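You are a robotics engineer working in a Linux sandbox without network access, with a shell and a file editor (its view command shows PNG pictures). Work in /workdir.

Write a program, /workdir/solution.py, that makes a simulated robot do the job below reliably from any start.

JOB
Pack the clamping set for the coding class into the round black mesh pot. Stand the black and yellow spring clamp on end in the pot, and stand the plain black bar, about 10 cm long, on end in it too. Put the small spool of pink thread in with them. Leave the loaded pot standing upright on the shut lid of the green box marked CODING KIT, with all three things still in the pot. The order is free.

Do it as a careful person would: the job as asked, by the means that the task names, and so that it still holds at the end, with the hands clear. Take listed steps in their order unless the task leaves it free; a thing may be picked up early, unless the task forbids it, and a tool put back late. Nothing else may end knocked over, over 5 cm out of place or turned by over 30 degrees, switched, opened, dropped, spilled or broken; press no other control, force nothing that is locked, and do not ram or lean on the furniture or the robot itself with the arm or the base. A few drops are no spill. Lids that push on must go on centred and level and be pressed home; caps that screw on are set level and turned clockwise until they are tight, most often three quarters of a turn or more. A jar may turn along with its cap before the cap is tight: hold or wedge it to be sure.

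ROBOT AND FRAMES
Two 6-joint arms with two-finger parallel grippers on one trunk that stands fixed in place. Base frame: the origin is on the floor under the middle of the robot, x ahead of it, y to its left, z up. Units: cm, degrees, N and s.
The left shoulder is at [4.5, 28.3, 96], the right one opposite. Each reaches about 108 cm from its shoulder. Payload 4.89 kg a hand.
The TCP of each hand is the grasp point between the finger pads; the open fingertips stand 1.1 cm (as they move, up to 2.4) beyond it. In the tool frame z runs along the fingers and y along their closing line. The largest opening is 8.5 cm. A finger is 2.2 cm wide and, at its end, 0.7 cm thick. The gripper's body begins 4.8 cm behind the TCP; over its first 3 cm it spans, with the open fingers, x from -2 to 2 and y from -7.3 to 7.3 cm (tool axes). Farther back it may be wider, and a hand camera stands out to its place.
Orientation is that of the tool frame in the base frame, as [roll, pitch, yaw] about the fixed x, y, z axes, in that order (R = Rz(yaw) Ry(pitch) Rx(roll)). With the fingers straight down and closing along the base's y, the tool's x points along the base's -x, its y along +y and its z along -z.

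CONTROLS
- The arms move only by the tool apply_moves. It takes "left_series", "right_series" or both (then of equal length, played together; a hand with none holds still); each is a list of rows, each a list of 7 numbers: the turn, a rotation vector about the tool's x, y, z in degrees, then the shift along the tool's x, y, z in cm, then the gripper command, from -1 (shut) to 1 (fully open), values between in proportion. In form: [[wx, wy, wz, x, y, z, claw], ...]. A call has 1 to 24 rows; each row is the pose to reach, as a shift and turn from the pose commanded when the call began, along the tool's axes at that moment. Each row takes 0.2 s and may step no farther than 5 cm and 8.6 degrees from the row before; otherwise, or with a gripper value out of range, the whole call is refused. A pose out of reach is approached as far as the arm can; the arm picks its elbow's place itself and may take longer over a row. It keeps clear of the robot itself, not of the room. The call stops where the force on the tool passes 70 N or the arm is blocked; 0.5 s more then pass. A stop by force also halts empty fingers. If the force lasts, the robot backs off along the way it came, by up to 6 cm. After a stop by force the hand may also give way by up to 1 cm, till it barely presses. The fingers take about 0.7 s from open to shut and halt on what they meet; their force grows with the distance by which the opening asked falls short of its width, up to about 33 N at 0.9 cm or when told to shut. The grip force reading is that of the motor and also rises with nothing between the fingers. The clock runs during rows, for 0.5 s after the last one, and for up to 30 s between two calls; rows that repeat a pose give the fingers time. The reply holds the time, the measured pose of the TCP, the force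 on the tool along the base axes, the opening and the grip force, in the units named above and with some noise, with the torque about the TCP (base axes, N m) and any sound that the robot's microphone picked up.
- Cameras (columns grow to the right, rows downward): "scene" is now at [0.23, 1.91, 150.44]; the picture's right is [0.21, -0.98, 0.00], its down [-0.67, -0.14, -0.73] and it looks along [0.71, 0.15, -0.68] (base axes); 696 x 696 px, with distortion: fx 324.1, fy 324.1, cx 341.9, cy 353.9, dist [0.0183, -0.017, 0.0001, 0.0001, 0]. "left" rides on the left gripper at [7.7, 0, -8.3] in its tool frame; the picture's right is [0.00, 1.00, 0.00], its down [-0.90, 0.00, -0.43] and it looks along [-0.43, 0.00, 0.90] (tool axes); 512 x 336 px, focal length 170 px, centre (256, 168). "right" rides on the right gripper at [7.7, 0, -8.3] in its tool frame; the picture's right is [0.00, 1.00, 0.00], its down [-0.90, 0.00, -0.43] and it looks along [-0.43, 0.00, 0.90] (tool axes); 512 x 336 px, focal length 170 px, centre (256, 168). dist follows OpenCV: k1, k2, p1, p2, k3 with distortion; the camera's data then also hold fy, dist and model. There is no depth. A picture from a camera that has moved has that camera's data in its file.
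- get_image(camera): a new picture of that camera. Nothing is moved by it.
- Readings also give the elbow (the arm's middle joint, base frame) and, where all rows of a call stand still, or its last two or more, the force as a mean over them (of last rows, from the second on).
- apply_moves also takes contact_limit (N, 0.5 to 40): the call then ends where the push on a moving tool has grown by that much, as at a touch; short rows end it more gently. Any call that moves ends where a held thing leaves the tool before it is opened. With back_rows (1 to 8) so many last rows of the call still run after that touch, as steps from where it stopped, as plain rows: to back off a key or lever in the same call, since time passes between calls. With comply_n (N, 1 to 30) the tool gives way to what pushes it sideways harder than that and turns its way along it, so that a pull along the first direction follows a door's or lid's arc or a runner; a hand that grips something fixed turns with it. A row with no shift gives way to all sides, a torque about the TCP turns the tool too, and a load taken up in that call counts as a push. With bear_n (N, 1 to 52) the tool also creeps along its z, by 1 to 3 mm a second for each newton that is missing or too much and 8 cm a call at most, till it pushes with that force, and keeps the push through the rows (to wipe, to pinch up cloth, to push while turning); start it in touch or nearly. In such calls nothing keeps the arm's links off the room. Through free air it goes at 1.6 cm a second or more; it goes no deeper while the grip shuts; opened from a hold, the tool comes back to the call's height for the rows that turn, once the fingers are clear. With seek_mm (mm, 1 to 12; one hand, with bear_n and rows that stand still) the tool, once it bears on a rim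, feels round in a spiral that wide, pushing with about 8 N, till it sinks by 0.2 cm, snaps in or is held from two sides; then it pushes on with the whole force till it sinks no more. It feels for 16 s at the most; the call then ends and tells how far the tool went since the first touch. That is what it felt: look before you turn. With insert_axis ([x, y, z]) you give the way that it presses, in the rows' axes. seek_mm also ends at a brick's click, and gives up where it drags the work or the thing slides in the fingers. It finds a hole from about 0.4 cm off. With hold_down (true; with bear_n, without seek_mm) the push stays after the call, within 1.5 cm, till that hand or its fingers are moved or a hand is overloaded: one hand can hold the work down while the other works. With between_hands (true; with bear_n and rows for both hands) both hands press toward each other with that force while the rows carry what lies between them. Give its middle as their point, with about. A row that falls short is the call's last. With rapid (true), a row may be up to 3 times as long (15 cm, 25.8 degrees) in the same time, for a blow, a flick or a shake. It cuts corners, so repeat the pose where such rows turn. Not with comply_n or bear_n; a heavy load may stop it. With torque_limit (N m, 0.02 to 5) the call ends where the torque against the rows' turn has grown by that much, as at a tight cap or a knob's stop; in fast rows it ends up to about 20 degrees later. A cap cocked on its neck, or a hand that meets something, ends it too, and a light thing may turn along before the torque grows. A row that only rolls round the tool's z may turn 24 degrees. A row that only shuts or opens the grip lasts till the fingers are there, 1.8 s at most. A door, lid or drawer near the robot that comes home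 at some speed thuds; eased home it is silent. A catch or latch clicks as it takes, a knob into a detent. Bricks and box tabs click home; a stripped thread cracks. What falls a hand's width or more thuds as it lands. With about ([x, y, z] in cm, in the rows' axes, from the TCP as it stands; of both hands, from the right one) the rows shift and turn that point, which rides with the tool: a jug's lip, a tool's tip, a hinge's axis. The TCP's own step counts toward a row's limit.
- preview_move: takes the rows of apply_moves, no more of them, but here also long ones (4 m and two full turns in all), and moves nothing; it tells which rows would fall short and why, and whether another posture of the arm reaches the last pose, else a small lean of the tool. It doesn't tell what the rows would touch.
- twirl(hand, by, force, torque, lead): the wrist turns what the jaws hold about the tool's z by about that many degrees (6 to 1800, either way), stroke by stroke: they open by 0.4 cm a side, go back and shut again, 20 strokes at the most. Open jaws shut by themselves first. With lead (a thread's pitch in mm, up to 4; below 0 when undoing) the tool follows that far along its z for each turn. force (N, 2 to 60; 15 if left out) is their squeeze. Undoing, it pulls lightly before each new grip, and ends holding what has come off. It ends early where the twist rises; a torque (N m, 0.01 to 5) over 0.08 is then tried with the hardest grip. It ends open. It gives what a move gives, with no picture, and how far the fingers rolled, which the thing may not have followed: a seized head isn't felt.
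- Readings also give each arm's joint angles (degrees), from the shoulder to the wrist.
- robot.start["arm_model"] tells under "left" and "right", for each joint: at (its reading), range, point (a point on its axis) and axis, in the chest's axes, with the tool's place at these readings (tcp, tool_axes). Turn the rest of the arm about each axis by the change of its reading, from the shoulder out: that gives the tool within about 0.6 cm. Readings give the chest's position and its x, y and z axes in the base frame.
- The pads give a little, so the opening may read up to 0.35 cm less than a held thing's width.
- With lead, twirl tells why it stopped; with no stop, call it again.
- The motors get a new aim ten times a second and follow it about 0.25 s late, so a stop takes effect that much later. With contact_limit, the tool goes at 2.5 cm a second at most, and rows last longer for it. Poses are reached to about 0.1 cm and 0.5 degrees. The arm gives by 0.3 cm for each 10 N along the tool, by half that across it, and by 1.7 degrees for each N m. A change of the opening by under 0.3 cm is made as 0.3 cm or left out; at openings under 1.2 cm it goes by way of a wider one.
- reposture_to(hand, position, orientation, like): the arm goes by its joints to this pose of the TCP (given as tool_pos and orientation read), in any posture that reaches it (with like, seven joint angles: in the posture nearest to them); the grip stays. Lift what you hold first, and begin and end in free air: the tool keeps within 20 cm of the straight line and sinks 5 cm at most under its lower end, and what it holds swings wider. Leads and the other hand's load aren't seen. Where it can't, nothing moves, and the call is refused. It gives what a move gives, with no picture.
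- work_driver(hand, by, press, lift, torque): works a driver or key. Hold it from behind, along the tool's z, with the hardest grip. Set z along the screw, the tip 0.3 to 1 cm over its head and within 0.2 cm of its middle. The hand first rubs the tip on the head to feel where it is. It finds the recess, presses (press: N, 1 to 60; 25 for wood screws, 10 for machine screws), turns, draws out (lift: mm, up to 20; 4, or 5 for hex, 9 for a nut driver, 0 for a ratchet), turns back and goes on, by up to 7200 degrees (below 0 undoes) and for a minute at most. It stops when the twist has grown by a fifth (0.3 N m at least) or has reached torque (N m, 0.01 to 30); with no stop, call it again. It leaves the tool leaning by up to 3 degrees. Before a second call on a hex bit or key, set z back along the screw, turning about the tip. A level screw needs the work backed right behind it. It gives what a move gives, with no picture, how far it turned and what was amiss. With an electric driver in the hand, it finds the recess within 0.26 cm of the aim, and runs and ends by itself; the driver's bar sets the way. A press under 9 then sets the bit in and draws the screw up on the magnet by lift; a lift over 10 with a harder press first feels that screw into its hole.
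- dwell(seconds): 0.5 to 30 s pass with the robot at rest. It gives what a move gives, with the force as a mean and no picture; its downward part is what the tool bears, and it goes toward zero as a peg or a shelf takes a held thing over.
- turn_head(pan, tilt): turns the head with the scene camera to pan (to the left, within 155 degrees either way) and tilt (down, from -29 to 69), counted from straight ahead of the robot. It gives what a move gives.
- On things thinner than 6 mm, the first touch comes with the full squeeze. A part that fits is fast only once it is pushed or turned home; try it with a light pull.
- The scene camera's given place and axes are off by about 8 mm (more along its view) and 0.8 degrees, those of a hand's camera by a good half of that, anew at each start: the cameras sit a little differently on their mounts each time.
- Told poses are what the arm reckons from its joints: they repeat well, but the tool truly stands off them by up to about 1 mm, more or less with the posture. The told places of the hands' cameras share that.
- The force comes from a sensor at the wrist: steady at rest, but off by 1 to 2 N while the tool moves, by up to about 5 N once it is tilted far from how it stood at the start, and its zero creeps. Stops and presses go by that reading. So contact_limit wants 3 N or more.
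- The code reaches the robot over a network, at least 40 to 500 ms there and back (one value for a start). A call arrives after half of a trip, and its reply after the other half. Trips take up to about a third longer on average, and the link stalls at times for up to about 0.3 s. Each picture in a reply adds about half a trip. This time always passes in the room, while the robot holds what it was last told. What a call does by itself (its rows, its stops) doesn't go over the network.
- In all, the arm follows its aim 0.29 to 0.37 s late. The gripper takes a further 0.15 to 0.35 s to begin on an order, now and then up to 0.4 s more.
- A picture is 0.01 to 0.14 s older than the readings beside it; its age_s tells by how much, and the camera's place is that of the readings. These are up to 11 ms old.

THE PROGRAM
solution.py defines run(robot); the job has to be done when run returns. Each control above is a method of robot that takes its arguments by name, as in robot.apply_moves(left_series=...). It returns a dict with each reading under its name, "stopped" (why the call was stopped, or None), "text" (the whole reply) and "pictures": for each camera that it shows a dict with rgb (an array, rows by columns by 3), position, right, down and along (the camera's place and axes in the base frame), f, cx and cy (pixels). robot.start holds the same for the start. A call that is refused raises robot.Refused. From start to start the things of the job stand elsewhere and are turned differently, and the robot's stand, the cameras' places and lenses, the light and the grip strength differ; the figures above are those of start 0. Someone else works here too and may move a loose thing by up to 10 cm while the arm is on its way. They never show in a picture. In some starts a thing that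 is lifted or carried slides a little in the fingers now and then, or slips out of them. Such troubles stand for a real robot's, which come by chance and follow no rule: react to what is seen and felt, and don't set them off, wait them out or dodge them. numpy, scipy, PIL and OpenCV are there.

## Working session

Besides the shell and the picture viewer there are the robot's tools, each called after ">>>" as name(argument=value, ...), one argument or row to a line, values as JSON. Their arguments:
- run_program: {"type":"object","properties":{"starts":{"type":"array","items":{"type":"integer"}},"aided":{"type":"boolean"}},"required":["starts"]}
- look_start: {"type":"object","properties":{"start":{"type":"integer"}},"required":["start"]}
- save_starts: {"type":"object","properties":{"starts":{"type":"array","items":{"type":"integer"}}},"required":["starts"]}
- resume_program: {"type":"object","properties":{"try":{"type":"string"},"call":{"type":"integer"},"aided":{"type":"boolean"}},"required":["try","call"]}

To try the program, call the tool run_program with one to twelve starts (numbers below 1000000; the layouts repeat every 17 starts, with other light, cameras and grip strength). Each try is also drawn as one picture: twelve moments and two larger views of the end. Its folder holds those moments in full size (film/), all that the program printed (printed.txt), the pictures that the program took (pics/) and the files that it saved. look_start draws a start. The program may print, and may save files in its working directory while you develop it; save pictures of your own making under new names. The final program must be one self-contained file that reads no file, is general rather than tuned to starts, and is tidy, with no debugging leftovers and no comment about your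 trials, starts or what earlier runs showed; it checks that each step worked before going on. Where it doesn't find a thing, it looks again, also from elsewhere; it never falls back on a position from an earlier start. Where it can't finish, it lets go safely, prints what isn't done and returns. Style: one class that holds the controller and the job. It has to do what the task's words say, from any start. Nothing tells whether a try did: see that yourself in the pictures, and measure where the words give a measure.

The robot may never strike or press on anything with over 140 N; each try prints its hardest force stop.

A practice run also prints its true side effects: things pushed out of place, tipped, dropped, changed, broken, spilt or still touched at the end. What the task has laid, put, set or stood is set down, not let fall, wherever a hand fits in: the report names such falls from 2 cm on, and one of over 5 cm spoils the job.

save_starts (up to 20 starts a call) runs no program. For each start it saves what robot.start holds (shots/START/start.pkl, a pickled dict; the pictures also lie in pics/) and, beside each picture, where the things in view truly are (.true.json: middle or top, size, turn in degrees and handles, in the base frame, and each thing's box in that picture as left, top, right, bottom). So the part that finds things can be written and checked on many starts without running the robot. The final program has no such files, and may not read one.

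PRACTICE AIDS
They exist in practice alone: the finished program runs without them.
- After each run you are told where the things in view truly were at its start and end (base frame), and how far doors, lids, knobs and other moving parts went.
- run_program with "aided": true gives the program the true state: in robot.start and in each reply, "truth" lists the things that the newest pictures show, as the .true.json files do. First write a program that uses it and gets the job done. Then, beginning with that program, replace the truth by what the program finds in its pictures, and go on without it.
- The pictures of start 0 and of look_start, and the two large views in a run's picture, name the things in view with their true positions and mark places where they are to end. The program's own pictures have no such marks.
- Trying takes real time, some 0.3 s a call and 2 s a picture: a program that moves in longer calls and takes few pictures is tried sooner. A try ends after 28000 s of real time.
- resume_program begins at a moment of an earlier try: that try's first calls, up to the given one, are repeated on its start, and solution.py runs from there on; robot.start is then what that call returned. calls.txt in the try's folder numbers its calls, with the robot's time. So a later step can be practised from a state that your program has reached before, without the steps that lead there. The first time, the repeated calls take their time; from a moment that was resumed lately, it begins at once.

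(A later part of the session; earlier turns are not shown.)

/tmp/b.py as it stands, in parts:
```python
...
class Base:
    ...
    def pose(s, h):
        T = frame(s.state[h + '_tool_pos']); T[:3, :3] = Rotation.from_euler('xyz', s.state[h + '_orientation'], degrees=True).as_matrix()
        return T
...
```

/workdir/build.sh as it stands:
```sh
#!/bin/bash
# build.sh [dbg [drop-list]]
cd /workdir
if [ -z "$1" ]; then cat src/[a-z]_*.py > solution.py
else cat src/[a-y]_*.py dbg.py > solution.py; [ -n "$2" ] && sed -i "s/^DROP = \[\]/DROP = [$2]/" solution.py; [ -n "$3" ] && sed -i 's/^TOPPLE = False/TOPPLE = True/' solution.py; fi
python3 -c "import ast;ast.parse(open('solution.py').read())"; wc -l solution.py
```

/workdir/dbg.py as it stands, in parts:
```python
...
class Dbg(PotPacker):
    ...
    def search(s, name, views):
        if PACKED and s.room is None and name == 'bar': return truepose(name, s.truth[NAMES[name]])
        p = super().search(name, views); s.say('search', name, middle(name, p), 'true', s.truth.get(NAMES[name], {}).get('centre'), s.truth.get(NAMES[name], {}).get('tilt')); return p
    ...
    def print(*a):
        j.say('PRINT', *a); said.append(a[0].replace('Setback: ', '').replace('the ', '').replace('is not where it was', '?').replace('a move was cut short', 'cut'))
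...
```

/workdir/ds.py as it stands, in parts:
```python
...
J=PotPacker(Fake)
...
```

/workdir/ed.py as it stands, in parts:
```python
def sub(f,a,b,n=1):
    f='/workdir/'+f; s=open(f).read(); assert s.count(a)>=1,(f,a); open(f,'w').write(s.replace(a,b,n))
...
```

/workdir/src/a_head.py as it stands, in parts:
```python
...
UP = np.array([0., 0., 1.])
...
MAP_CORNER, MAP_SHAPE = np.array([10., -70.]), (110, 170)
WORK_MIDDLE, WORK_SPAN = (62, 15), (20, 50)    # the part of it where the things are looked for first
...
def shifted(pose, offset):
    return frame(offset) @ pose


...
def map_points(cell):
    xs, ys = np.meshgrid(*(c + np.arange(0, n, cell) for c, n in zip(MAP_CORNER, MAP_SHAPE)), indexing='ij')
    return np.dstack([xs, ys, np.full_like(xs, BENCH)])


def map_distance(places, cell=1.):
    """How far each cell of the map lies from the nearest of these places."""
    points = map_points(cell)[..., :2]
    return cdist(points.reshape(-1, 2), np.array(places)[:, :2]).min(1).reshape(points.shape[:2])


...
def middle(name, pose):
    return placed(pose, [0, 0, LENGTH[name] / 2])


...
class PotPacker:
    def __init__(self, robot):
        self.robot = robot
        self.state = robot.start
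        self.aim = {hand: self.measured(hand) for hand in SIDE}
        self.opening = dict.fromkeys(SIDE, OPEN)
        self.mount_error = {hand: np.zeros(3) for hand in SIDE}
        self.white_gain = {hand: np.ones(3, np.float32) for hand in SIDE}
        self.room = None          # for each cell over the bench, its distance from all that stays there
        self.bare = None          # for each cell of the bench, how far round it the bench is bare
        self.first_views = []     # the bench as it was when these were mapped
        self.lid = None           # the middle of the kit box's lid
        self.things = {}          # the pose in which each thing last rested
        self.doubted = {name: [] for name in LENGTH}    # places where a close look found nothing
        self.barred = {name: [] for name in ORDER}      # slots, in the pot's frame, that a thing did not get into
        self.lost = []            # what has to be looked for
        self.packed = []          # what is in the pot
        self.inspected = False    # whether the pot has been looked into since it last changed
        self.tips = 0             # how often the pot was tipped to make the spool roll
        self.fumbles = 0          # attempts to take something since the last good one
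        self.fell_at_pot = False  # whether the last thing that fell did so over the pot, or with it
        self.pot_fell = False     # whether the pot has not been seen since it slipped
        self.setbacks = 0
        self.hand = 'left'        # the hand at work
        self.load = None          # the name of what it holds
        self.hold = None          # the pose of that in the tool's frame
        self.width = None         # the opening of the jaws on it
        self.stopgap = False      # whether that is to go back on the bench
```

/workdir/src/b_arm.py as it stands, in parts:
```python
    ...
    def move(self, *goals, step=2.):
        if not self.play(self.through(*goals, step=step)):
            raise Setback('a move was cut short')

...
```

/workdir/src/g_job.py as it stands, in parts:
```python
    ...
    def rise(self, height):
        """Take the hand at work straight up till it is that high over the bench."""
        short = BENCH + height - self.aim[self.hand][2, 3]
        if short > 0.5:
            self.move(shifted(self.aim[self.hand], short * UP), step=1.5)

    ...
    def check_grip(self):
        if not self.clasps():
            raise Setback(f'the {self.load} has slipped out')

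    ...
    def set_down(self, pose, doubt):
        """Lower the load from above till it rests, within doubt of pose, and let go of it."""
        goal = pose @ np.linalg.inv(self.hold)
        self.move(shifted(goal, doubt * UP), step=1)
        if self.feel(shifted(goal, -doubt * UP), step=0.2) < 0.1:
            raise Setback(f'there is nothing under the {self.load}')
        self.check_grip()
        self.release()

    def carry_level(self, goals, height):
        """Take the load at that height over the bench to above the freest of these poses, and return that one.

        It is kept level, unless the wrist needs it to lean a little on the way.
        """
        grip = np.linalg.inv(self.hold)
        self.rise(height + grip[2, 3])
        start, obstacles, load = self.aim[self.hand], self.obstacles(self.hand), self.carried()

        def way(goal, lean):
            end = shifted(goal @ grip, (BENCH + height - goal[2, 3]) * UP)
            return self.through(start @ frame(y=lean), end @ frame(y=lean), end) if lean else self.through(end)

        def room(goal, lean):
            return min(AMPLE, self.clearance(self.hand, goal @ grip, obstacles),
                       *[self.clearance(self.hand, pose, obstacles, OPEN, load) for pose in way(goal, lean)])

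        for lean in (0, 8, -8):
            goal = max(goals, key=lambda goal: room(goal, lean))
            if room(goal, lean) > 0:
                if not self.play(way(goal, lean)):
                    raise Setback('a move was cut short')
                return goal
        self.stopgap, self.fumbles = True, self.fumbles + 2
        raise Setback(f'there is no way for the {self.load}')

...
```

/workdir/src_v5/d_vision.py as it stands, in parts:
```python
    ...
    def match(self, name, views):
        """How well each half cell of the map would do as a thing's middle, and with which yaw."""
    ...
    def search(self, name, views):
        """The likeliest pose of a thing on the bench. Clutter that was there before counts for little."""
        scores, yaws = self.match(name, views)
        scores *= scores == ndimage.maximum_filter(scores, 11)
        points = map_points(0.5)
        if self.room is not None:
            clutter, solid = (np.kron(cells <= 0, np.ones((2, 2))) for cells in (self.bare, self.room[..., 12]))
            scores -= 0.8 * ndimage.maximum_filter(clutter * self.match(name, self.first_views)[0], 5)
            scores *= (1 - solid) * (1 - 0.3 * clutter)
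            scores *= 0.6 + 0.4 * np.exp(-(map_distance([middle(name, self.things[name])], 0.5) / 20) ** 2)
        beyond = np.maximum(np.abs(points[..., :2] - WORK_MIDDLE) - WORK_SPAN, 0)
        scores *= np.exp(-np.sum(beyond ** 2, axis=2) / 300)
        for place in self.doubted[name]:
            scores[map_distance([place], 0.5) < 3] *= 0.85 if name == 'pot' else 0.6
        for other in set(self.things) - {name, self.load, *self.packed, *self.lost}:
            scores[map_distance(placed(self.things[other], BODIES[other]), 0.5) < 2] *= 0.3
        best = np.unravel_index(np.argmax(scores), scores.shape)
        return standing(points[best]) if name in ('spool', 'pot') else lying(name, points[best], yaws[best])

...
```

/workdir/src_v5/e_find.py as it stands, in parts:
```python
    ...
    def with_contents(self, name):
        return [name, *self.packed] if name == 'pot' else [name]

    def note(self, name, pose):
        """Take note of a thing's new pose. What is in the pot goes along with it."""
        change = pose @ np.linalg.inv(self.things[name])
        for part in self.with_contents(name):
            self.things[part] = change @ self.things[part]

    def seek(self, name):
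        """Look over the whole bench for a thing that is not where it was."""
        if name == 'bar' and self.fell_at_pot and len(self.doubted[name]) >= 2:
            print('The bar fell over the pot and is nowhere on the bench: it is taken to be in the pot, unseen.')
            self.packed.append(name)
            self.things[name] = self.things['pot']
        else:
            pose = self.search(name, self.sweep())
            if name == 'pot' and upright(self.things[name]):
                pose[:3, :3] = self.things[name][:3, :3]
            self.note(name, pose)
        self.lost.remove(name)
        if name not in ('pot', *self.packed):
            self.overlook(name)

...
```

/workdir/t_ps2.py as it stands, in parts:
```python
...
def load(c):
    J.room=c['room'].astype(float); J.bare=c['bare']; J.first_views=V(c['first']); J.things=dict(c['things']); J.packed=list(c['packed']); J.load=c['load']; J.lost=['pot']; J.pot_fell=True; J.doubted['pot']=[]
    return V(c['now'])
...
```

```bash
cd /workdir && cat src/f_plan.py && cat dbg.py && cat t_ps2.py && cat ed.py ds.py
```

```text
    # ------------------------------------------------------------------ planning

    def slots(self, heading, side, nose):
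        """Where each thing is to stand if the clamp is brought along heading.

        The spool and the bar share the far half of the pot. The clamp leans in over them, with its nose
        that far beyond the middle: by the near wall, or if things have shifted in the pot, by the far one.
        """
        foot = self.things['pot'][:3, 3]
        lean = np.sign(nose) * np.degrees(np.arctan2(abs(nose) - 0.65, POT_HEIGHT - POT_FLOOR))
        return {'spool': frame(foot, z=heading - 44 * side) @ frame([2.15, 0, POT_FLOOR]),
                'bar': frame(foot, z=heading + 37 * side) @ frame([2.4, 0, POT_FLOOR]),
                'clamp': frame(foot, z=heading) @ frame([nose, 0, POT_FLOOR], y=-lean),
                'pot': frame(foot, z=heading)}

    def likenesses(self, name):
        """The poses that all fit a thing as it rests. The pot is taken square to the clamp in it."""
        pose = self.things[name]
        if not upright(pose):
            return [pose] if name in ('clamp', 'pot') else [pose, pose @ frame([0, 0, LENGTH[name]], x=180)]
        headings = range(-180, 180, 20)
        if name == 'pot' and 'clamp' in self.packed:
            headings = bearing(self.things['clamp'][:3, 0]) + lattice((0, 180), range(-30, 31, 10)).sum(1)
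        return [frame(pose[:3, 3], z=heading) for heading in headings]

    def room_to_take(self, hand, name, grasp, obstacles):
        poses = grasp, grasp @ frame([0, 0, -APPROACH[name]]), shifted(grasp, 6 * UP), shifted(grasp, LIFT * UP)
        return min(AMPLE, *[self.clearance(hand, pose, obstacles, SPREAD[name]) for pose in poses])

    def ways_to_take(self, name, grips, *but):
        """For each hand and grip the roomiest way to take a thing: (room, hand, grip, the thing's pose).

        The more attempts have failed, the more chance has a say, so that other ways get their turn.
        """
        ways, random = [], np.random.default_rng(self.setbacks)
        for hand in SIDE:
            obstacles = self.obstacles(hand, name, *but)
            for rank, grip in enumerate(grips):
                rooms = [(self.room_to_take(hand, name, pose @ grip, obstacles)
                          - 0.1 * min(self.fumbles, 5) ** 2 * random.random(), pose) for pose in self.likenesses(name)]
                room, pose = max(rooms, key=lambda way: way[0] + 0.2 * way[1][0, 0])
                handiness = SIDE[hand] * (0.003 * pose[1, 3] - 0.2 * pose[1, 0]) - 0.4 * rank / len(grips)
                ways.append((room + handiness, hand, grip, pose))
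        return sorted(ways, key=lambda way: -way[0])

    def room_to_place(self, hand, name, goal, obstacles):
        if name == 'pot':
            return self.room_to_take(hand, name, goal, obstacles)
        poses = shifted(goal, (2 if name == 'spool' else 0) * UP), shifted(goal, (POT_HEIGHT + 2) * UP)
        return min(AMPLE, *[self.clearance(hand, pose, obstacles, WIDTH[name] + 1) for pose in poses])

    def plan(self, name):
        """How to pack a thing so that the rest of the job stays easy: (hand, grip, its pose now, its slot).

        Of the ways to arrange the pot that keep clear of what is in it, the roomiest for the arms is taken.
        Returns None if there is too little room.
        """
        ways = {'pot': [(AMPLE, hand, GRIPS['pot'][0], None) for hand in SIDE]}
        for other in ORDER:
            if other == self.load:
                ways[other] = [(AMPLE, self.hand, np.linalg.inv(self.hold), None)]
            elif other not in self.packed:
                ways[other] = self.ways_to_take(other, GRIPS[other])
        obstacles = {hand: self.obstacles(hand, *LENGTH) for hand in SIDE}
        foot, refused, layouts = self.things['pot'], self.barred[name], []
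        sides, noses = ([1], (-1.8, -2.35, 1.8, 2.35)) if name == 'clamp' else ((1, -1), [-1.8])
        for heading, side, nose in itertools.product(range(-100, 101, 10), sides, noses):
            slots = self.slots(heading, side, nose)
            gaps = [gap(placed(slots[new], BODIES[new]), placed(self.things[old], BODIES[old]))
                    for old in self.packed for new in set(ORDER) - set(self.packed)]
            crowding = sum(max(0.2 - width, 0) for width in gaps) / (1 + len(refused))
            refusals = sum(np.exp(-apart(slots[name], foot @ slot)[0] ** 2 / 2) for slot in refused)
            awkwardness = (nose > 0) + 2 * (abs(nose) - 1.8) + abs(heading) / 200
            layouts.append((5 * crowding + 4 * refusals + awkwardness, slots))
        best = (-np.inf, None)
        for cost, slots in sorted(layouts, key=lambda layout: layout[0]):
            if 1.3 * AMPLE - cost <= best[0]:
                break
            choice = dict.fromkeys(ways, (0, None))
            for other, options in ways.items():
                for room, hand, grip, pose in options:
                    if room > choice[other][0]:
                        room = min(room, self.room_to_place(hand, other, slots[other] @ grip, obstacles[hand]))
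                        if room > choice[other][0]:
                            choice[other] = room, (hand, grip, pose, slots[other])
            rooms = [choice[other][0] for other, options in ways.items() if options[0][0] > 0]
            merit = 0.3 * sum(rooms) / len(choice) + min(rooms, default=0) - cost
            if merit > best[0] and choice[name][0] > (0 if self.load else TIGHT):
                best = (merit, choice[name][1])
        return best[1]

    def margin(self, name, pose, obstacles):
        """How much bare bench there is round a thing at pose."""
        body = placed(pose, BODIES[name])
        bare = ndimage.map_coordinates(self.bare, (body[:, :2] - MAP_CORNER).T, order=1)
        return min(gap(body, obstacles), *(bare - body[:, 3]))

    def way_to_rake(self, name):
        """The roomiest way to draw a lying thing into the open: (room, hand, the tool on its back, the pull)."""
        pose, ways, random = self.things[name], [], np.random.default_rng(self.setbacks)
        backs = [pose @ frame([-HALF_DEPTH[name], 0, share * LENGTH[name]], y=-90) for share in (0.25, 0.5, 0.75)]
        for hand in SIDE:
            obstacles = self.obstacles(hand, name)
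            pull = max(ring(8, 0), key=lambda way: sum(self.margin(name, shifted(pose, share * way), obstacles)
                                                       for share in (0.5, 1)))
            for touch in [back @ rake for back in backs for rake in RAKES]:
                room = min(self.clearance(hand, shifted(touch, way), obstacles, 0)
                           for way in (0 * UP, 6 * UP, LIFT * UP, pull, pull + 6 * UP))
                ways.append((room - 0.3 * random.random(), hand, touch, pull))
        return max(ways, key=lambda way: way[0])

    def open_place(self):
        """A pose on the bare bench in which the load can be left, and then be taken again with ease.

        With it comes the pose in which to let go: a thing that has swung in the fingers may have to be
        stood there at a slant, on its foot. One that cannot be stood up as it is held is laid down.
        """
        name, here = self.load, self.aim[self.hand][:3, 3]
        obstacles = {hand: self.obstacles(hand) for hand in SIDE}
        others = obstacles[self.hand]
        if self.pot_fell:    # it may have bounced anywhere near
            others = np.vstack([others, [*self.things['pot'][:2, 3], BENCH - 5, 16]])

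        def margin(pose):
            return min(5, self.margin(name, pose, others)) - 0.03 * np.linalg.norm(middle(name, pose) - here)

        def ease(pose, slant):
            grip = (OTHER_GRIPS if stands and not upright(pose) else GRIPS)[name][0]
            now = self.room_to_take(self.hand, name, pose @ slant @ np.linalg.inv(self.hold), others)
            later = max(self.room_to_take(hand, name, pose @ grip, obstacles[hand]) for hand in SIDE)
            return min(now, later, margin(pose)) + 0.1 * margin(pose)

        stands = name in ('spool', 'pot')
        places = list(itertools.product(lattice(range(46, 78, 4), range(-35, 61, 5)), range(-180, 180, 30)))
        for on_end, angle in [(stands, 0), *[(False, angle) for angle in ([0] if stands else (20, 40, 60))]]:
            poses = sorted([standing(*place) if on_end else lying(name, *place) for place in places], key=margin)[-200:]
            eases = [ease(pose, frame(y=-angle)) for pose in poses]
            if max(eases) > 0:
                return poses[np.argmax(eases)], poses[np.argmax(eases)] @ frame(y=-angle)
        raise Setback(f'there is no place to leave the {name}')

    def freest(self, poses):
        """The first of poses that leaves the hand at work ample room, or else the roomiest."""
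        obstacles, load = self.obstacles(self.hand), self.carried()
        return max(poses, key=lambda pose: min(AMPLE, self.clearance(self.hand, pose, obstacles, OPEN, load, True)))


import pickle, sys, time, traceback, builtins
NAMES = {'spool': 'thread spool', 'pot': 'pen pot', 'bar': 'black spacer bar', 'clamp': 'spring clamp'}
CHEAT = False
DROP = []
TOPPLE = False
PACKED = []
ONCE = False
SHOVE = False
def truepose(n, t):
    if n == 'pot' or n == 'spool' and t['tilt'] < 45: return frame([*t['centre'][:2], t['foot_top_z'][0]])
    if n == 'bar': return lying(n, t['centre'], t['yaw'] + 90)
    if n == 'spool': return None
    return lying(n, placed(frame(t['centre'], z=t['yaw']), [0, -2.2, 0]), t['yaw'] + 180)
class Dbg(PotPacker):
    log, truth, trace, nfit = [], {}, [], 0
    def say(s, *a):
        s.trace.append(f"{s.state['time']:6.1f} " + ' '.join(str(np.round(x, 2).tolist()) if isinstance(x, (np.ndarray, float, list, np.floating)) else str(x) for x in a))
    def picture(s):
        r = s.robot.get_image(camera=s.hand); T = {t['name']: t for t in r.get('truth', [])}; s.truth.update(T)
        tag = '/'.join(f.name for f in traceback.extract_stack()[:-1] if f.name not in ('look', 'run', 'advance', '<module>', 'attempt', 'pack') and hasattr(PotPacker, f.name))
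        s.log.append(dict(tag=tag, hand=s.hand, pic=r['pictures'][s.hand], truth=T, aim=s.aim[s.hand], load=s.load, hold=s.hold, things=dict(s.things), packed=list(s.packed), mount=s.mount_error[s.hand].copy(), gain=s.white_gain[s.hand], fits=[], time=s.state['time'], opening=s.state[s.hand + '_opening']))
        if 'survey' not in tag and 'sweep' not in tag:
            s.say('PIC', len(s.log) - 1, tag, *[f"{n}:{T[N]['centre']} t{T[N]['tilt']} z{T[N]['foot_top_z'][0]}" for n, N in NAMES.items() if N in T and (n == s.load or n in s.packed or n == 'pot')])
        return r['pictures'][s.hand]
    def fit(s, view, name, pose, pivot, spread):
        out = super().fit(view, name, pose, pivot, spread); s.tried = getattr(s, 'tried', []) + [(name, pose, pivot, spread, *out)]
        return out
    def best_fit(s, view, name, guesses, *a):
        s.tried = []; res = super().best_fit(view, name, guesses, *a)
        k = int(np.argmax([f[6] + (a[0] if a and i == 0 else 0) for i, f in enumerate(s.tried)])); f = s.tried[k]; s.log[-1]['fits'].append(f); out = f[4]; err = ''
        name = name.replace('handles', 'clamp').replace('toppled', 'pot').replace('rolled', 'spool').replace('tumbled', 'spool')
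        if NAMES[name] in s.log[-1]['truth']:
            c = s.truth[NAMES[name]]['centre']
            err = min([placed(out, [0, y, LENGTH[name] / 2]) - c for y in ((2.2, -2.2) if name == 'clamp' else (0,))], key=np.linalg.norm)
        s.say('  fit', name, f'{k}/{len(s.tried)}', 'found', f[5], 'm', float(f[6]), 'moved', np.array(apart(f[1], out)), 'err', err, 'NONE' if res is None else '')
        return res
    def refine(s, view, name, *a):
        pose = s.things[name]; out = super().refine(view, name, *a)
        if CHEAT and NAMES[name] in s.log[-1]['truth']:
            tp = truepose(name, s.truth[NAMES[name]])
            if tp is not None and np.linalg.norm(middle(name, tp) - middle(name, pose)) < 2.5 and (out is None or np.linalg.norm(middle(name, tp) - middle(name, out)) > 0.6):
                s.say('  CHEAT', name); builtins.print('CHEAT', name, len(s.log) - 1)
                if name in ('spool', 'pot'): return shifted(pose, (tp - pose)[:3, 3]) if upright(pose) else tp
                return tp if tp[:3, 2] @ pose[:3, 2] > 0 else tp @ frame([0, 0, LENGTH[name]], x=180)
        return out
    way, dropped = 0, not DROP
    def play(s, poses, **o):
        what, D = (DROP or [(0, 0)])[int(abs(s.robot.start['left_tool_pos'][0] * 100 + s.robot.start['right_tool_pos'][1] * 100)) % max(1, len(DROP))]
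        if s.load == what and not s.stopgap and not s.dropped:
            for k, (a, b) in enumerate(zip([s.aim[s.hand]] + poses, poses)):
                s.way += apart(a, b)[0]
                if s.way > D:
                    s.dropped = True; super().play(poses[:k]); s.opening[s.hand] = min(8.35, WIDTH[what] + 1); super().play(poses[k:k + 2]); s.jaws(0)
                    builtins.print('DROP', what, D, np.round((s.aim[s.hand] @ s.hold)[:3, 3]).tolist(), s.state[s.hand + '_opening']); s.say('PRINT DROP', what, D); return False
        ok = super().play(poses, **o); h = s.hand
        if o.get('contact_limit') == 15: s.say('PRINT bear', ok, (s.measured(h) - poses[-1])[:3, 3], s.state[h + '_contact_force'])
        snd = [l[:80] for l in s.state['text'].split('\n') if 'sound' in l or 'heard' in l]
        why = s.state['stopped'] or ''
        if not ok or snd: s.say('  STOP', h, 'touch' if 'as much as was asked' in why else why[:110], 'short', (s.aim[h] - poses[-1])[:3, 3], 'F', s.state[h + '_contact_force'], 'op', s.state[h + '_opening'], 'z', s.aim[h][2, 3], *snd, *([] if why else ['NOWHY', np.array(apart(s.aim[h], poses[-1])), s.state[h + '_joint angles'], s.state['text'][-250:].replace('\n', '|')]))
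        return ok
    def lower_spool(s, slot):
        if not TOPPLE: return super().lower_spool(slot)
        pads = s.aim[s.hand] @ frame([0, 0, FINGERTIP])
        s.move(pads @ frame(y=-20) @ frame([0, 0, -FINGERTIP]))
    def way_to_rake(s, name):
        w = super().way_to_rake(name); s.say('PRINT rake', name, w[0], w[1], w[2][:3, 3], w[2][:3, 2], w[2][:3, 0], w[3]); builtins.print('rake', name, round(w[0], 1)); return w
    def rake(s, name):
        try: super().rake(name)
        finally:
            if ONCE: s.setbacks = 99
    shoved = False
    def advance(s):
        if SHOVE and s.room is not None and not s.shoved:
            s.shoved = True; name = ('bar', 'clamp')[int(abs(s.robot.start['left_tool_pos'][0] * 100)) % 2]
            s.overlook(name); pose = s.things[name]; ways = []
            back = pose @ frame([-HALF_DEPTH[name], 0, 0.5 * LENGTH[name]], y=-90)
            for u in ring(1, 0, count=48):
                for d in np.arange(2, 40, 0.5):
                    body = placed(shifted(pose, d * u), BODIES[name])
                    if gap(body, s.obstacles(s.hand, name)) < 1 or body[:, 0].min() < 52: break
                    if (s.room_at(body[:, :3] + 8 * UP) - body[:, 3]).min() < 0.2:
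                        mid = s.room_at(middle(name, shifted(pose, d * u)) + 8 * UP)[0]; ways.append((mid + 0.03 * d, d * u)); break
            pull = min(ways, key=lambda w: w[0])[1]
            room, hand, touch = max([(min(s.clearance(h, shifted(back @ r, w), s.obstacles(h, name), 0) for w in (0 * UP, LIFT * UP, pull / 2, pull, pull + LIFT * UP)), h, back @ r) for h in SIDE for r in RAKES], key=lambda w: w[0])
            builtins.print('shove', name, np.round(pull), round(room, 1))
            s.use(hand); s.jaws(0); s.travel(shifted(touch, LIFT * UP)); s.feel(shifted(touch, 1.5 * UP)); s.feel(shifted(touch, -UP), step=0.2)
            s.move(shifted(s.aim[hand], -0.3 * UP)); s.feel(shifted(s.aim[hand], pull), force=9); s.lost.append(name); s.recover()
        super().advance()
    def tip_pot(s):
        print('tip'); super().tip_pot()
    def jaws(s, w):
        super().jaws(w)
        if w < 1: s.say('  grip', s.state[s.hand + '_opening'], s.state[s.hand + '_grasp_force'])
    def glimpse_pot(s, view):
        r = super().glimpse_pot(view); f = s.tried[-1]; s.log[-1]['fits'].append(f); s.say('  glimpse', float(f[6]), apart(f[1], f[4])[0]); return r
    def plan(s, name):
        t = time.process_time(); w = super().plan(name)
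        s.say('plan', name, *([w[0], 'tilt', float(np.degrees(np.arccos(-w[1][2, 2]))), 'slot', bearing(w[3][:3, 0])] if w else [None]), 'cpu', time.process_time() - t)
        return w
    def search(s, name, views):
        if PACKED and s.room is None and name == 'bar': return truepose(name, s.truth[NAMES[name]])
        p = super().search(name, views); s.say('search', name, middle(name, p), 'true', s.truth.get(NAMES[name], {}).get('centre'), s.truth.get(NAMES[name], {}).get('tilt')); return p
    def survey(s):
        super().survey()
        for n in PACKED: s.things[n] = frame([*s.truth[NAMES[n]]['centre'][:2], BENCH + POT_FLOOR]); s.packed.append(n)
        s.say('survey lid', s.lid, 'true', s.truth.get('kit box', {}).get('centre'), 'mount', s.mount_error['left'], s.mount_error['right'])
def run(robot):
    global print
    j = Dbg(robot)
    said = []
    def print(*a):
        j.say('PRINT', *a); said.append(a[0].replace('Setback: ', '').replace('the ', '').replace('is not where it was', '?').replace('a move was cut short', 'cut'))
    try: j.run()
    finally:
        builtins.print(' '.join(f'{k}x{len(list(g))}'.replace('.x1', '.') for k, g in itertools.groupby(said)))
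        pickle.dump(dict(log=j.log, room=None if j.room is None else j.room.astype(np.float16), bare=j.bare, lid=j.lid), open('log.pkl', 'wb')); open('trace.txt', 'w').write('\n'.join(j.trace) + '\n')
from ds import *
C=pickle.load(open('potcases.pkl','rb'))
def V(P): return [view_of(J,dict(pic=p,hand=h,mount=m,gain=g)) for p,h,m,g in P]
def load(c):
    J.room=c['room'].astype(float); J.bare=c['bare']; J.first_views=V(c['first']); J.things=dict(c['things']); J.packed=list(c['packed']); J.load=c['load']; J.lost=['pot']; J.pot_fell=True; J.doubted['pot']=[]
    return V(c['now'])
if __name__=='__main__':
    out=[]
    for k in map(int,sys.argv[1:]):
        c=C[k]; v=load(c); a=J.plan_view(J.first_views,'dark',3); b=J.plan_view(v,'dark',3); s=J.match('pot',v)[0]
        t=(np.array(c['T']['pen pot']['centre'][:2])-MAP_CORNER)*2
        for m in (1-a,1-b,2*s):
            im=cv2.cvtColor((np.clip(m,0,1)*255).astype(np.uint8),8); cv2.circle(im,(int(t[1]),int(t[0])),16,(0,0,255),1); out.append(np.ascontiguousarray(im[40:200][::-1,::-1]))
    sheet(out,3,'v/a.png',1.4)
def sub(f,a,b,n=1):
    f='/workdir/'+f; s=open(f).read(); assert s.count(a)>=1,(f,a); open(f,'w').write(s.replace(a,b,n))
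def between(f,a,z,b):
    f='/workdir/'+f; s=open(f).read(); i=s.index(a); j=s.index(z,i+1) if z else len(s); open(f,'w').write(s[:i]+b+s[j:])
H,B,V,F,P,G=['src/'+n+'.py' for n in ('a_head','b_arm','d_vision','e_find','f_plan','g_job')]
from t_vis import *
from vf import view_of, draw
J=PotPacker(Fake)
def entries(runs, want):
    for d in runs:
        L=pickle.load(open(f'runs/{d}/log.pkl','rb'))['log']; hold0=None; last=None
        for i,e in enumerate(L):
            if e['load']!=last or e['tag'].endswith('take') and e['load']: hold0=e['hold']
            last=e['load']; e['hold0']=hold0; e['id']=f'{d.split("_")[0]}_{d.split("start")[1]}:{i}'
            if want(e): e['view']=view_of(J,e); yield e
R1=[f'011_start{s}' for s in (0,3,4,5,6,7)]+[f'008_start{s}' for s in (0,1,2)]
def score(v,parts,pose,reach=1.2):
    return [J.contrast(v,t,P[None],N,reach).mean() for t,c in parts for P,N in [J.outline(v,placed(pose,c),2.)]]
```

```bash
cd /workdir && cp -r src src_v6 && python3 - <<'E'
from ed import *
sub(G,"""        self.rise(height + grip[2, 3])
        start,""","""        self.rise(height + grip[2, 3])
        self.check_grip()
        start,""")
sub(G,"""        goal = pose @ np.linalg.inv(self.hold)
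        self.move(shifted(goal, doubt * UP), step=1)
        if self.feel""","""        goal = pose @ np.linalg.inv(self.hold)
        self.check_grip()
        self.move(shifted(goal, doubt * UP), step=1)
        if self.feel""")
E
python3 t_ps2.py 0 2 6 9
```

```text
Traceback (most recent call last):
  File "/workdir/t_ps2.py", line 10, in <module>
    c=C[k]; v=load(c); a=J.plan_view(J.first_views,'dark',3); b=J.plan_view(v,'dark',3); s=J.match('pot',v)[0]
                         ~~~~~~~~~~~^^^^^^^^^^^^^^^^^^^^^^^^
  File "<string>", line 561, in plan_view
IndexError: index 0 is out of bounds for axis 0 with size 0
```

View /workdir/v/a.png

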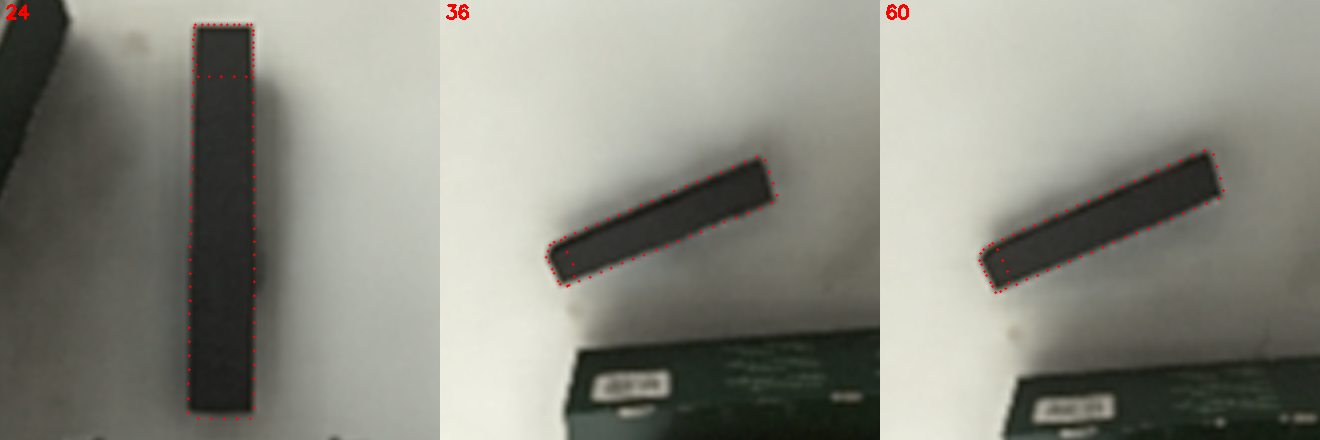

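```bash
cd /workdir && grep -l potcases *.py; cat t_ps.py 2>/dev/null | head -40; python3 - <<'E'
import pickle
C=pickle.load(open('potcases.pkl','rb'))
for c in C: print({k:(len(v) if isinstance(v,list) and k in('first','now') else v) for k,v in c.items() if k in('id','first','now','packed','load')}, c['T'].get('pen pot',{}).get('centre'), c['T'].get('pen pot',{}).get('tilt'), list(c.keys()))
E
```

```text
t_ps.py
t_ps2.py
from ds import *
import glob
def cases():
    for d in sorted(glob.glob('runs/0[234]*/log.pkl')):
        tr=open(d.replace('log.pkl','trace.txt')).read()
        if tr.count('search pot')<2: continue
        D=pickle.load(open(d,'rb')); L=D['log']
        first=[view_of(J,e) for e in L if e['tag'].startswith('survey/sweep')]
        groups=[list(g) for k,g in itertools.groupby(L,key=lambda e:e['tag']) if k=='seek/sweep']
        import re
        times=[float(m) for m in re.findall(r'(\d+\.\d) search pot',tr)][1:]
        n=0
        for g in groups:
            if any(abs(g[-1]['time']-t)<0.6 for t in times) and n<2:
                T={}
                for e in g: T.update(e['truth'])
                if 'pen pot' not in T: continue
                n+=1; yield dict(id=d[5:-8],room=D['room'],bare=D['bare'],first=[(e['pic'],e['hand'],e['mount'],e['gain']) for e in L if e['tag'].startswith('survey/sweep')],now=[(e['pic'],e['hand'],e['mount'],e['gain']) for e in g],T=T,things=g[0]['things'],packed=g[0]['packed'],load=g[0]['load'],things0=[e for e in L if 'survey' not in e['tag']][0]['things'])
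C=list(cases()); pickle.dump(C,open('potcases.pkl','wb'))
for c in C: print(c['id'],c['T']['pen pot']['centre'],c['T']['pen pot']['tilt'],np.round(c['things']['pot'][:2,3]),c['packed'])
{'id': '020_start1', 'first': 0, 'now': 9, 'packed': ['spool', 'bar'], 'load': None} [70.4, -13.6, 85.4] 90 ['id', 'room', 'bare', 'first', 'now', 'T', 'things', 'packed', 'load', 'things0']
{'id': '020_start1', 'first': 0, 'now': 9, 'packed': ['spool', 'bar'], 'load': None} [70.4, -13.6, 85.4] 90 ['id', 'room', 'bare', 'first', 'now', 'T', 'things', 'packed', 'load', 'things0']
{'id': '024_start49', 'first': 0, 'now': 27, 'packed': ['spool'], 'load': 'bar'} [73.4, -5.2, 86.4] 0 ['id', 'room', 'bare', 'first', 'now', 'T', 'things', 'packed', 'load', 'things0']
{'id': '024_start49', 'first': 0, 'now': 45, 'packed': ['spool'], 'load': 'bar'} [73.4, -5.2, 86.4] 0 ['id', 'room', 'bare', 'first', 'now', 'T', 'things', 'packed', 'load', 'things0']
{'id': '025_start48', 'first': 0, 'now': 9, 'packed': ['spool', 'bar'], 'load': None} [51.2, 22.8, 4.9] 0 ['id', 'room', 'bare', 'first', 'now', 'T', 'things', 'packed', 'load', 'things0']
{'id': '025_start48', 'first': 0, 'now': 9, 'packed': ['spool', 'bar'], 'load': None} [51.2, 22.8, 4.9] 0 ['id', 'room', 'bare', 'first', 'now', 'T', 'things', 'packed', 'load', 'things0']
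{'id': '025_start51', 'first': 0, 'now': 9, 'packed': [], 'load': None} [71.5, 0.7, 85.4] 91 ['id', 'room', 'bare', 'first', 'now', 'T', 'things', 'packed', 'load', 'things0']
{'id': '025_start51', 'first': 0, 'now': 9, 'packed': [], 'load': None} [71.5, 0.7, 85.4] 91 ['id', 'room', 'bare', 'first', 'now', 'T', 'things', 'packed', 'load', 'things0']
{'id': '030_start62', 'first': 0, 'now': 9, 'packed': ['spool', 'bar'], 'load': 'clamp'} [57.9, 4.1, 86.4] 0 ['id', 'room', 'bare', 'first', 'now', 'T', 'things', 'packed', 'load', 'things0']
{'id': '043_start96', 'first': 0, 'now': 9, 'packed': ['spool', 'bar'], 'load': None} [72.7, -1.5, 85.4] 91 ['id', 'room', 'bare', 'first', 'now', 'T', 'things', 'packed', 'load', 'things0']
{'id': '043_start96', 'first': 0, 'now': 9, 'packed': ['spool', 'bar'], 'load': None} [72.7, -1.5, 85.4] 91 ['id', 'room', 'bare', 'first', 'now', 'T', 'things', 'packed', 'load', 'things0']
```

```bash
cd /workdir && sed -i "s/e\['tag'\].startswith('survey\/sweep')/e['tag']=='sweep' or e['tag'].startswith('survey\/sweep')/g" t_ps.py && python3 - <<'E'
import pickle,itertools
L=pickle.load(open('runs/043_start96/log.pkl','rb'))['log']
print([(k,len(list(g))) for k,g in itertools.groupby(L,key=lambda e:e['tag'])][:12])
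E
```

```text
[('survey/survey', 8), ('survey/survey/sweep', 9), ('inspect_pot/overlook', 1), ('take', 3), ('insert/present', 1), ('insert', 1), ('inspect_pot/overlook', 1), ('make_room/overlook', 1), ('make_room/take', 3), ('put_aside', 1), ('inspect_pot/overlook', 1), ('take', 3)]
```

```bash
cd /workdir && sed -i "s/e\['tag'\]=='sweep' or e\['tag'\].startswith('survey\/sweep')/e['tag'].endswith('survey\/sweep')/g" t_ps.py && python3 t_ps.py >/dev/null && python3 t_ps2.py 0 2 6 9
```

```text
(no output)
```

View /workdir/v/a.png

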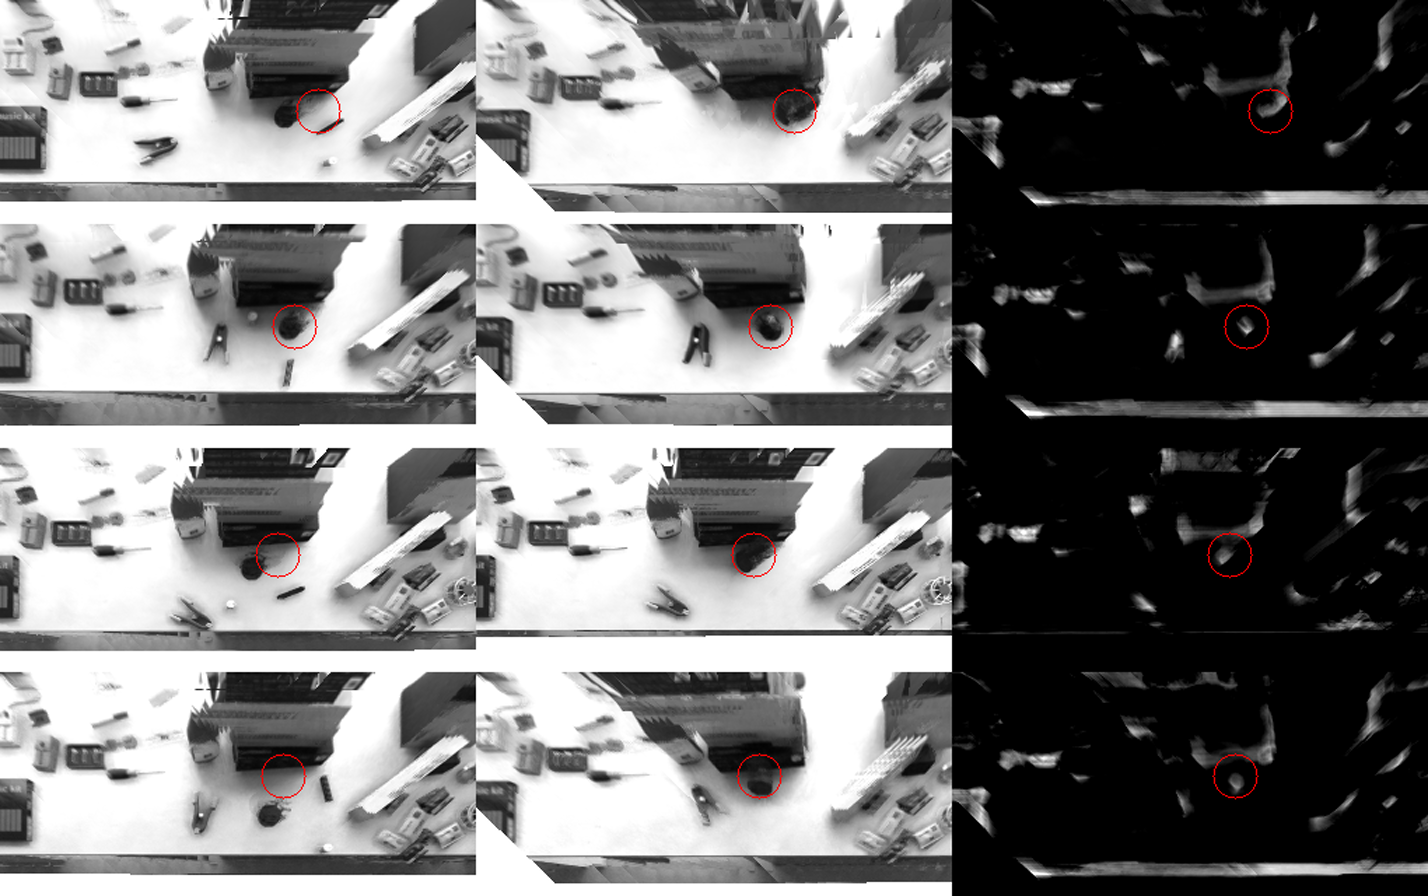

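```bash
cd /workdir && cat > t_ps3.py <<'E'
from t_ps2 import *
for k,c in enumerate(C):
    v=load(c); t=np.array(c['T']['pen pot']['centre']); i,j=np.rint(t[:2]-MAP_CORNER).astype(int)
    out=[]
    for n in range(3):
        p=J.search('pot',v); out.append(np.round(np.linalg.norm(p[:2,3]-t[:2]),1)); J.doubted['pot']+= [p[:3,3]]*3
    print(k,c['id'],t,'bare',J.bare[i-3:i+2,j].round(1),'err',*out)
E
python3 t_ps3.py
```

```text
0 020_start1 [ 70.4 -13.6  85.4] bare [7.1 6.4 5.7 5.  4. ] err 6.2 86.1 64.1
1 020_start1 [ 70.4 -13.6  85.4] bare [7.1 6.4 5.7 5.  4. ] err 3.2 3.2 65.7
2 024_start49 [73.4 -5.2 86.4] bare [8.5 7.9 7.4 6.5 5.6] err 2.1 2.1 61.8
3 024_start49 [73.4 -5.2 86.4] bare [8.5 7.9 7.4 6.5 5.6] err 2.1 61.8 35.8
4 025_start48 [51.2 22.8  4.9] bare [0.  0.  0.5 1.5 2.5] err 39.3 10.3 15.0
5 025_start48 [51.2 22.8  4.9] bare [0.  0.  0.5 1.5 2.5] err 39.3 39.3 39.3
6 025_start51 [71.5  0.7 85.4] bare [2.9 2.1 1.4 1.  1.4] err 61.3 47.5 61.3
7 025_start51 [71.5  0.7 85.4] bare [2.9 2.1 1.4 1.  1.4] err 61.3 47.5 61.3
8 030_start62 [57.9  4.1 86.4] bare [10.  11.  12.  13.  13.7] err 2.0 2.0 2.0
9 043_start96 [72.7 -1.5 85.4] bare [3.6 2.7 1.8 1.  0. ] err 80.4 39.8 3.7
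10 043_start96 [72.7 -1.5 85.4] bare [3.6 2.7 1.8 1.  0. ] err 58.5 3.7 35.3
```

```bash
cd /workdir && cat > t_ps4.py <<'E'
from t_ps2 import *
def search(self,name,views,base,sig,cl):
        scores, yaws = self.match(name, views)
        scores *= scores == ndimage.maximum_filter(scores, 11)
        points = map_points(0.5)
        clutter, solid = (np.kron(cells <= 0, np.ones((2, 2))) for cells in (self.bare, self.room[..., 12]))
        scores -= 0.8 * ndimage.maximum_filter(clutter * self.match(name, self.first_views)[0], cl)
        scores *= (1 - solid) * (1 - 0.3 * clutter)
        scores *= base + (1-base) * np.exp(-(map_distance([middle(name, self.things[name])], 0.5) / sig) ** 2)
        beyond = np.maximum(np.abs(points[..., :2] - WORK_MIDDLE) - WORK_SPAN, 0)
        scores *= np.exp(-np.sum(beyond ** 2, axis=2) / 300)
        o=np.argsort(-scores.ravel())[:4]
        return [(points.reshape(-1,3)[i][:2],scores.ravel()[i]) for i in o]
for k,c in enumerate(C):
    if k in(4,5): continue
    v=load(c); t=np.array(c['T']['pen pot']['centre'])
    print(k,t[:2],np.round(c['things']['pot'][:2,3]))
    for a in ((0.6,20,5),(0.3,25,5)):
        print('    ',a,*[f"{p.tolist()}:{s:.2f}{'*' if np.linalg.norm(p-t[:2])<7 else ''}" for p,s in search(J,'pot',v,*a)])
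E
python3 t_ps4.py
```

```text
0 [ 70.4 -13.6] [70. -4.]
     (0.6, 20, 5) [73.5, -19.0]:0.27* [37.5, 66.0]:0.20 [72.0, 50.5]:0.20 [38.0, 71.0]:0.18
     (0.3, 25, 5) [73.5, -19.0]:0.25* [77.5, 18.5]:0.11 [88.0, 29.5]:0.11 [37.5, 66.0]:0.10
1 [ 70.4 -13.6] [109. -40.]
     (0.6, 20, 5) [68.5, -11.0]:0.20* [73.0, 52.0]:0.11 [56.0, -40.0]:0.05 [80.5, 61.0]:0.05
     (0.3, 25, 5) [68.5, -11.0]:0.10* [73.0, 52.0]:0.06 [107.0, -39.0]:0.03 [56.0, -40.0]:0.03
2 [73.4 -5.2] [74. -5.]
     (0.6, 20, 5) [71.5, -6.0]:0.38* [68.5, 19.5]:0.31 [77.5, 56.5]:0.21 [42.0, 73.5]:0.13
     (0.3, 25, 5) [71.5, -6.0]:0.38* [68.5, 19.5]:0.25 [77.5, 56.5]:0.11 [42.0, 73.5]:0.07
3 [73.4 -5.2] [ 68. -40.]
     (0.6, 20, 5) [69.0, 19.5]:0.27 [71.5, -6.0]:0.24* [77.5, 56.5]:0.22 [67.5, -40.5]:0.17
     (0.3, 25, 5) [67.5, -40.5]:0.17 [71.5, -6.0]:0.16* [69.0, 19.5]:0.14 [77.5, 56.5]:0.11
6 [71.5  0.7] [74. -3.]
     (0.6, 20, 5) [69.0, 3.5]:0.29* [53.0, 29.5]:0.26 [72.5, 62.0]:0.20 [45.5, -39.0]:0.17
     (0.3, 25, 5) [69.0, 3.5]:0.29* [53.0, 29.5]:0.17 [72.5, 62.0]:0.10 [45.5, -39.0]:0.09
7 [71.5  0.7] [39. 60.]
     (0.6, 20, 5) [53.0, 29.5]:0.26 [72.5, 62.0]:0.21 [69.0, 3.0]:0.17* [45.5, -39.0]:0.17
     (0.3, 25, 5) [53.0, 29.5]:0.17 [72.5, 62.0]:0.14 [69.0, 3.0]:0.09* [45.5, -39.0]:0.08
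8 [57.9  4.1] [58.  4.]
     (0.6, 20, 5) [56.5, 5.5]:0.56* [60.5, -2.0]:0.20* [38.5, 23.5]:0.19 [38.5, 15.0]:0.19
     (0.3, 25, 5) [56.5, 5.5]:0.56* [60.5, -2.0]:0.20* [38.5, 15.0]:0.16 [38.5, 23.5]:0.15
9 [72.7 -1.5] [90.  6.]
     (0.6, 20, 5) [38.0, 71.0]:0.21 [88.5, 35.0]:0.19 [69.0, -1.0]:0.19* [72.0, 55.0]:0.17
     (0.3, 25, 5) [69.0, -1.0]:0.16* [88.5, 35.0]:0.14 [63.5, 17.5]:0.13 [38.0, 71.0]:0.11
10 [72.7 -1.5] [38. 71.]
     (0.6, 20, 5) [72.5, 57.0]:0.21 [69.0, -1.0]:0.18* [63.0, 19.5]:0.17 [38.0, 5.0]:0.16
     (0.3, 25, 5) [37.0, 64.5]:0.14 [37.0, 59.5]:0.13 [72.5, 57.0]:0.13 [38.0, 56.5]:0.11
```

```bash
cd /workdir && python3 - <<'E'
from ed import *
sub(H,"""        self.doubted = {name""","""        self.last_known = {}      # the same, leaving out what a search has only guessed
        self.doubted = {name""")
sub(F,'''    def note(self, name, pose):
        """Take note of a thing's new pose. What is in the pot goes along with it."""
        change = pose @ np.linalg.inv(self.things[name])
        for part in self.with_contents(name):
            self.things[part] = change @ self.things[part]
''','''    def note(self, name, pose, guessed=False):
        """Take note of a thing's new pose. What is in the pot goes along with it."""
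        change = pose @ np.linalg.inv(self.things[name])
        for part in self.with_contents(name):
            self.things[part] = change @ self.things[part]
            if not guessed:
                self.last_known[part] = self.things[part]
''')
sub(F,"""            self.note(name, pose)
        self.lost.remove(name)""","""            self.note(name, pose, guessed=True)
        self.lost.remove(name)""")
sub(V,"""            scores *= 0.6 + 0.4 * np.exp(-(map_distance([middle(name, self.things[name])], 0.5) / 20) ** 2)
""","""        if name in self.last_known:
            scores *= 0.35 + 0.65 * np.exp(-(map_distance([middle(name, self.last_known[name])], 0.5) / 25) ** 2)
""")
E
./build.sh dbg; cat > t_ps3.py <<'E'
from t_ps2 import *
for k,c in enumerate(C):
    if k in (4,5): continue
    v=load(c); t=np.array(c['T']['pen pot']['centre']); i,j=np.rint(t[:2]-MAP_CORNER).astype(int)
    J.last_known={'pot':[d for d in C if d['id']==c['id']][0]['things']['pot']}
    out=[]
    for n in range(3):
        p=J.search('pot',v); out.append(np.round(np.linalg.norm(p[:2,3]-t[:2]),1)); J.doubted['pot']+= [p[:3,3]]*3
    print(k,c['id'],t,'err',*out,{n:np.round(middle(n,p)[:2]).tolist() for n,p in c['things'].items()})
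E
python3 t_ps3.py
```

```text
1528 solution.py
0 020_start1 [ 70.4 -13.6  85.4] err 6.2 6.2 46.6 {'pot': [70.0, -4.0], 'clamp': [62.0, 20.0], 'spool': [70.0, -3.0], 'bar': [71.0, -6.0]}
1 020_start1 [ 70.4 -13.6  85.4] err 3.2 3.2 3.2 {'pot': [109.0, -40.0], 'clamp': [62.0, 20.0], 'spool': [109.0, -39.0], 'bar': [110.0, -42.0]}
2 024_start49 [73.4 -5.2 86.4] err 2.1 2.1 2.1 {'pot': [74.0, -5.0], 'clamp': [68.0, 22.0], 'spool': [75.0, -6.0], 'bar': [57.0, -5.0]}
3 024_start49 [73.4 -5.2 86.4] err 2.1 2.1 2.1 {'pot': [68.0, -40.0], 'clamp': [68.0, 22.0], 'spool': [69.0, -42.0], 'bar': [57.0, -5.0]}
6 025_start51 [71.5  0.7 85.4] err 61.3 47.5 35.9 {'pot': [71.0, 1.0], 'clamp': [54.0, 30.0], 'spool': [69.0, 2.0], 'bar': [72.0, 1.0]}
7 025_start51 [71.5  0.7 85.4] err 61.3 47.5 34.9 {'pot': [39.0, 60.0], 'clamp': [54.0, 30.0], 'spool': [69.0, 2.0], 'bar': [72.0, 1.0]}
8 030_start62 [57.9  4.1 86.4] err 2.0 2.0 2.0 {'pot': [58.0, 4.0], 'clamp': [60.0, 28.0], 'spool': [57.0, 3.0], 'bar': [60.0, 3.0]}
9 043_start96 [72.7 -1.5 85.4] err 3.7 39.8 21.1 {'pot': [90.0, 6.0], 'clamp': [66.0, 20.0], 'spool': [92.0, 4.0], 'bar': [92.0, 7.0]}
10 043_start96 [72.7 -1.5 85.4] err 3.7 58.5 3.7 {'pot': [38.0, 71.0], 'clamp': [66.0, 20.0], 'spool': [40.0, 70.0], 'bar': [40.0, 72.0]}
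```

>>> run_program(
  starts=[114],
  aided=true,
)

```text
start 114: the program ran to its end; ended at 367 s after 209 calls; force stops 0; side effects: none; picture: runs/044_start114/film.png
truly, at the start (base frame, cm): thread spool middle [72.9, -2.1, 83.6], turned 133.0 degrees; pen pot middle [58.0, -6.3, 86.4], turned 145.0 degrees; spring clamp middle [58.6, 14.6, 82.7], turned 39.0 degrees; black spacer bar middle [77.4, -18.2, 82.4], turned -158.0 degrees; kit box middle [97.0, 1.3, 103.4], turned -91.0 degrees
truly, at the end (base frame, cm): thread spool middle [97.4, 0.1, 109.2], turned 132.0 degrees; pen pot middle [95.5, 1.0, 111.6], turned 147.0 degrees; spring clamp middle [96.4, -0.9, 114.6], turned -158.0 degrees; black spacer bar middle [96.9, 2.8, 112.1], turned -38.0 degrees; kit box middle [97.0, 1.3, 103.4], turned -91.0 degrees; lamp pouch middle [50.6, -55.2, 82.3], turned -48.0 degrees
truly, parts that move: science class set lid turns from 0 (shut) to 130 (open) degrees: -0 at the start, -0 to -0 on the way, -0 at the end; first circuits lid turns from 0 (shut) to 130 (open) degrees: -0 at the start, -0 to -0 on the way, -0 at the end; coding kit lid turns from 0 (shut) to 130 (open) degrees: -0 at the start, -0 to -0 on the way, -0 at the end; motors kit lid turns from 0 (shut) to 130 (open) degrees: -0 at the start, -0 to -0 on the way, -0 at the end; spray bottle trigger turns from 0 (shut) to 20 (open) degrees: -0 at the start, -0 to -0 on the way, -0 at the end; middle window handle turns from 0 (shut) to 110 (open) degrees: -0 at the start, -0 to -0 on the way, -0 at the end
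spool ?. Done.
```

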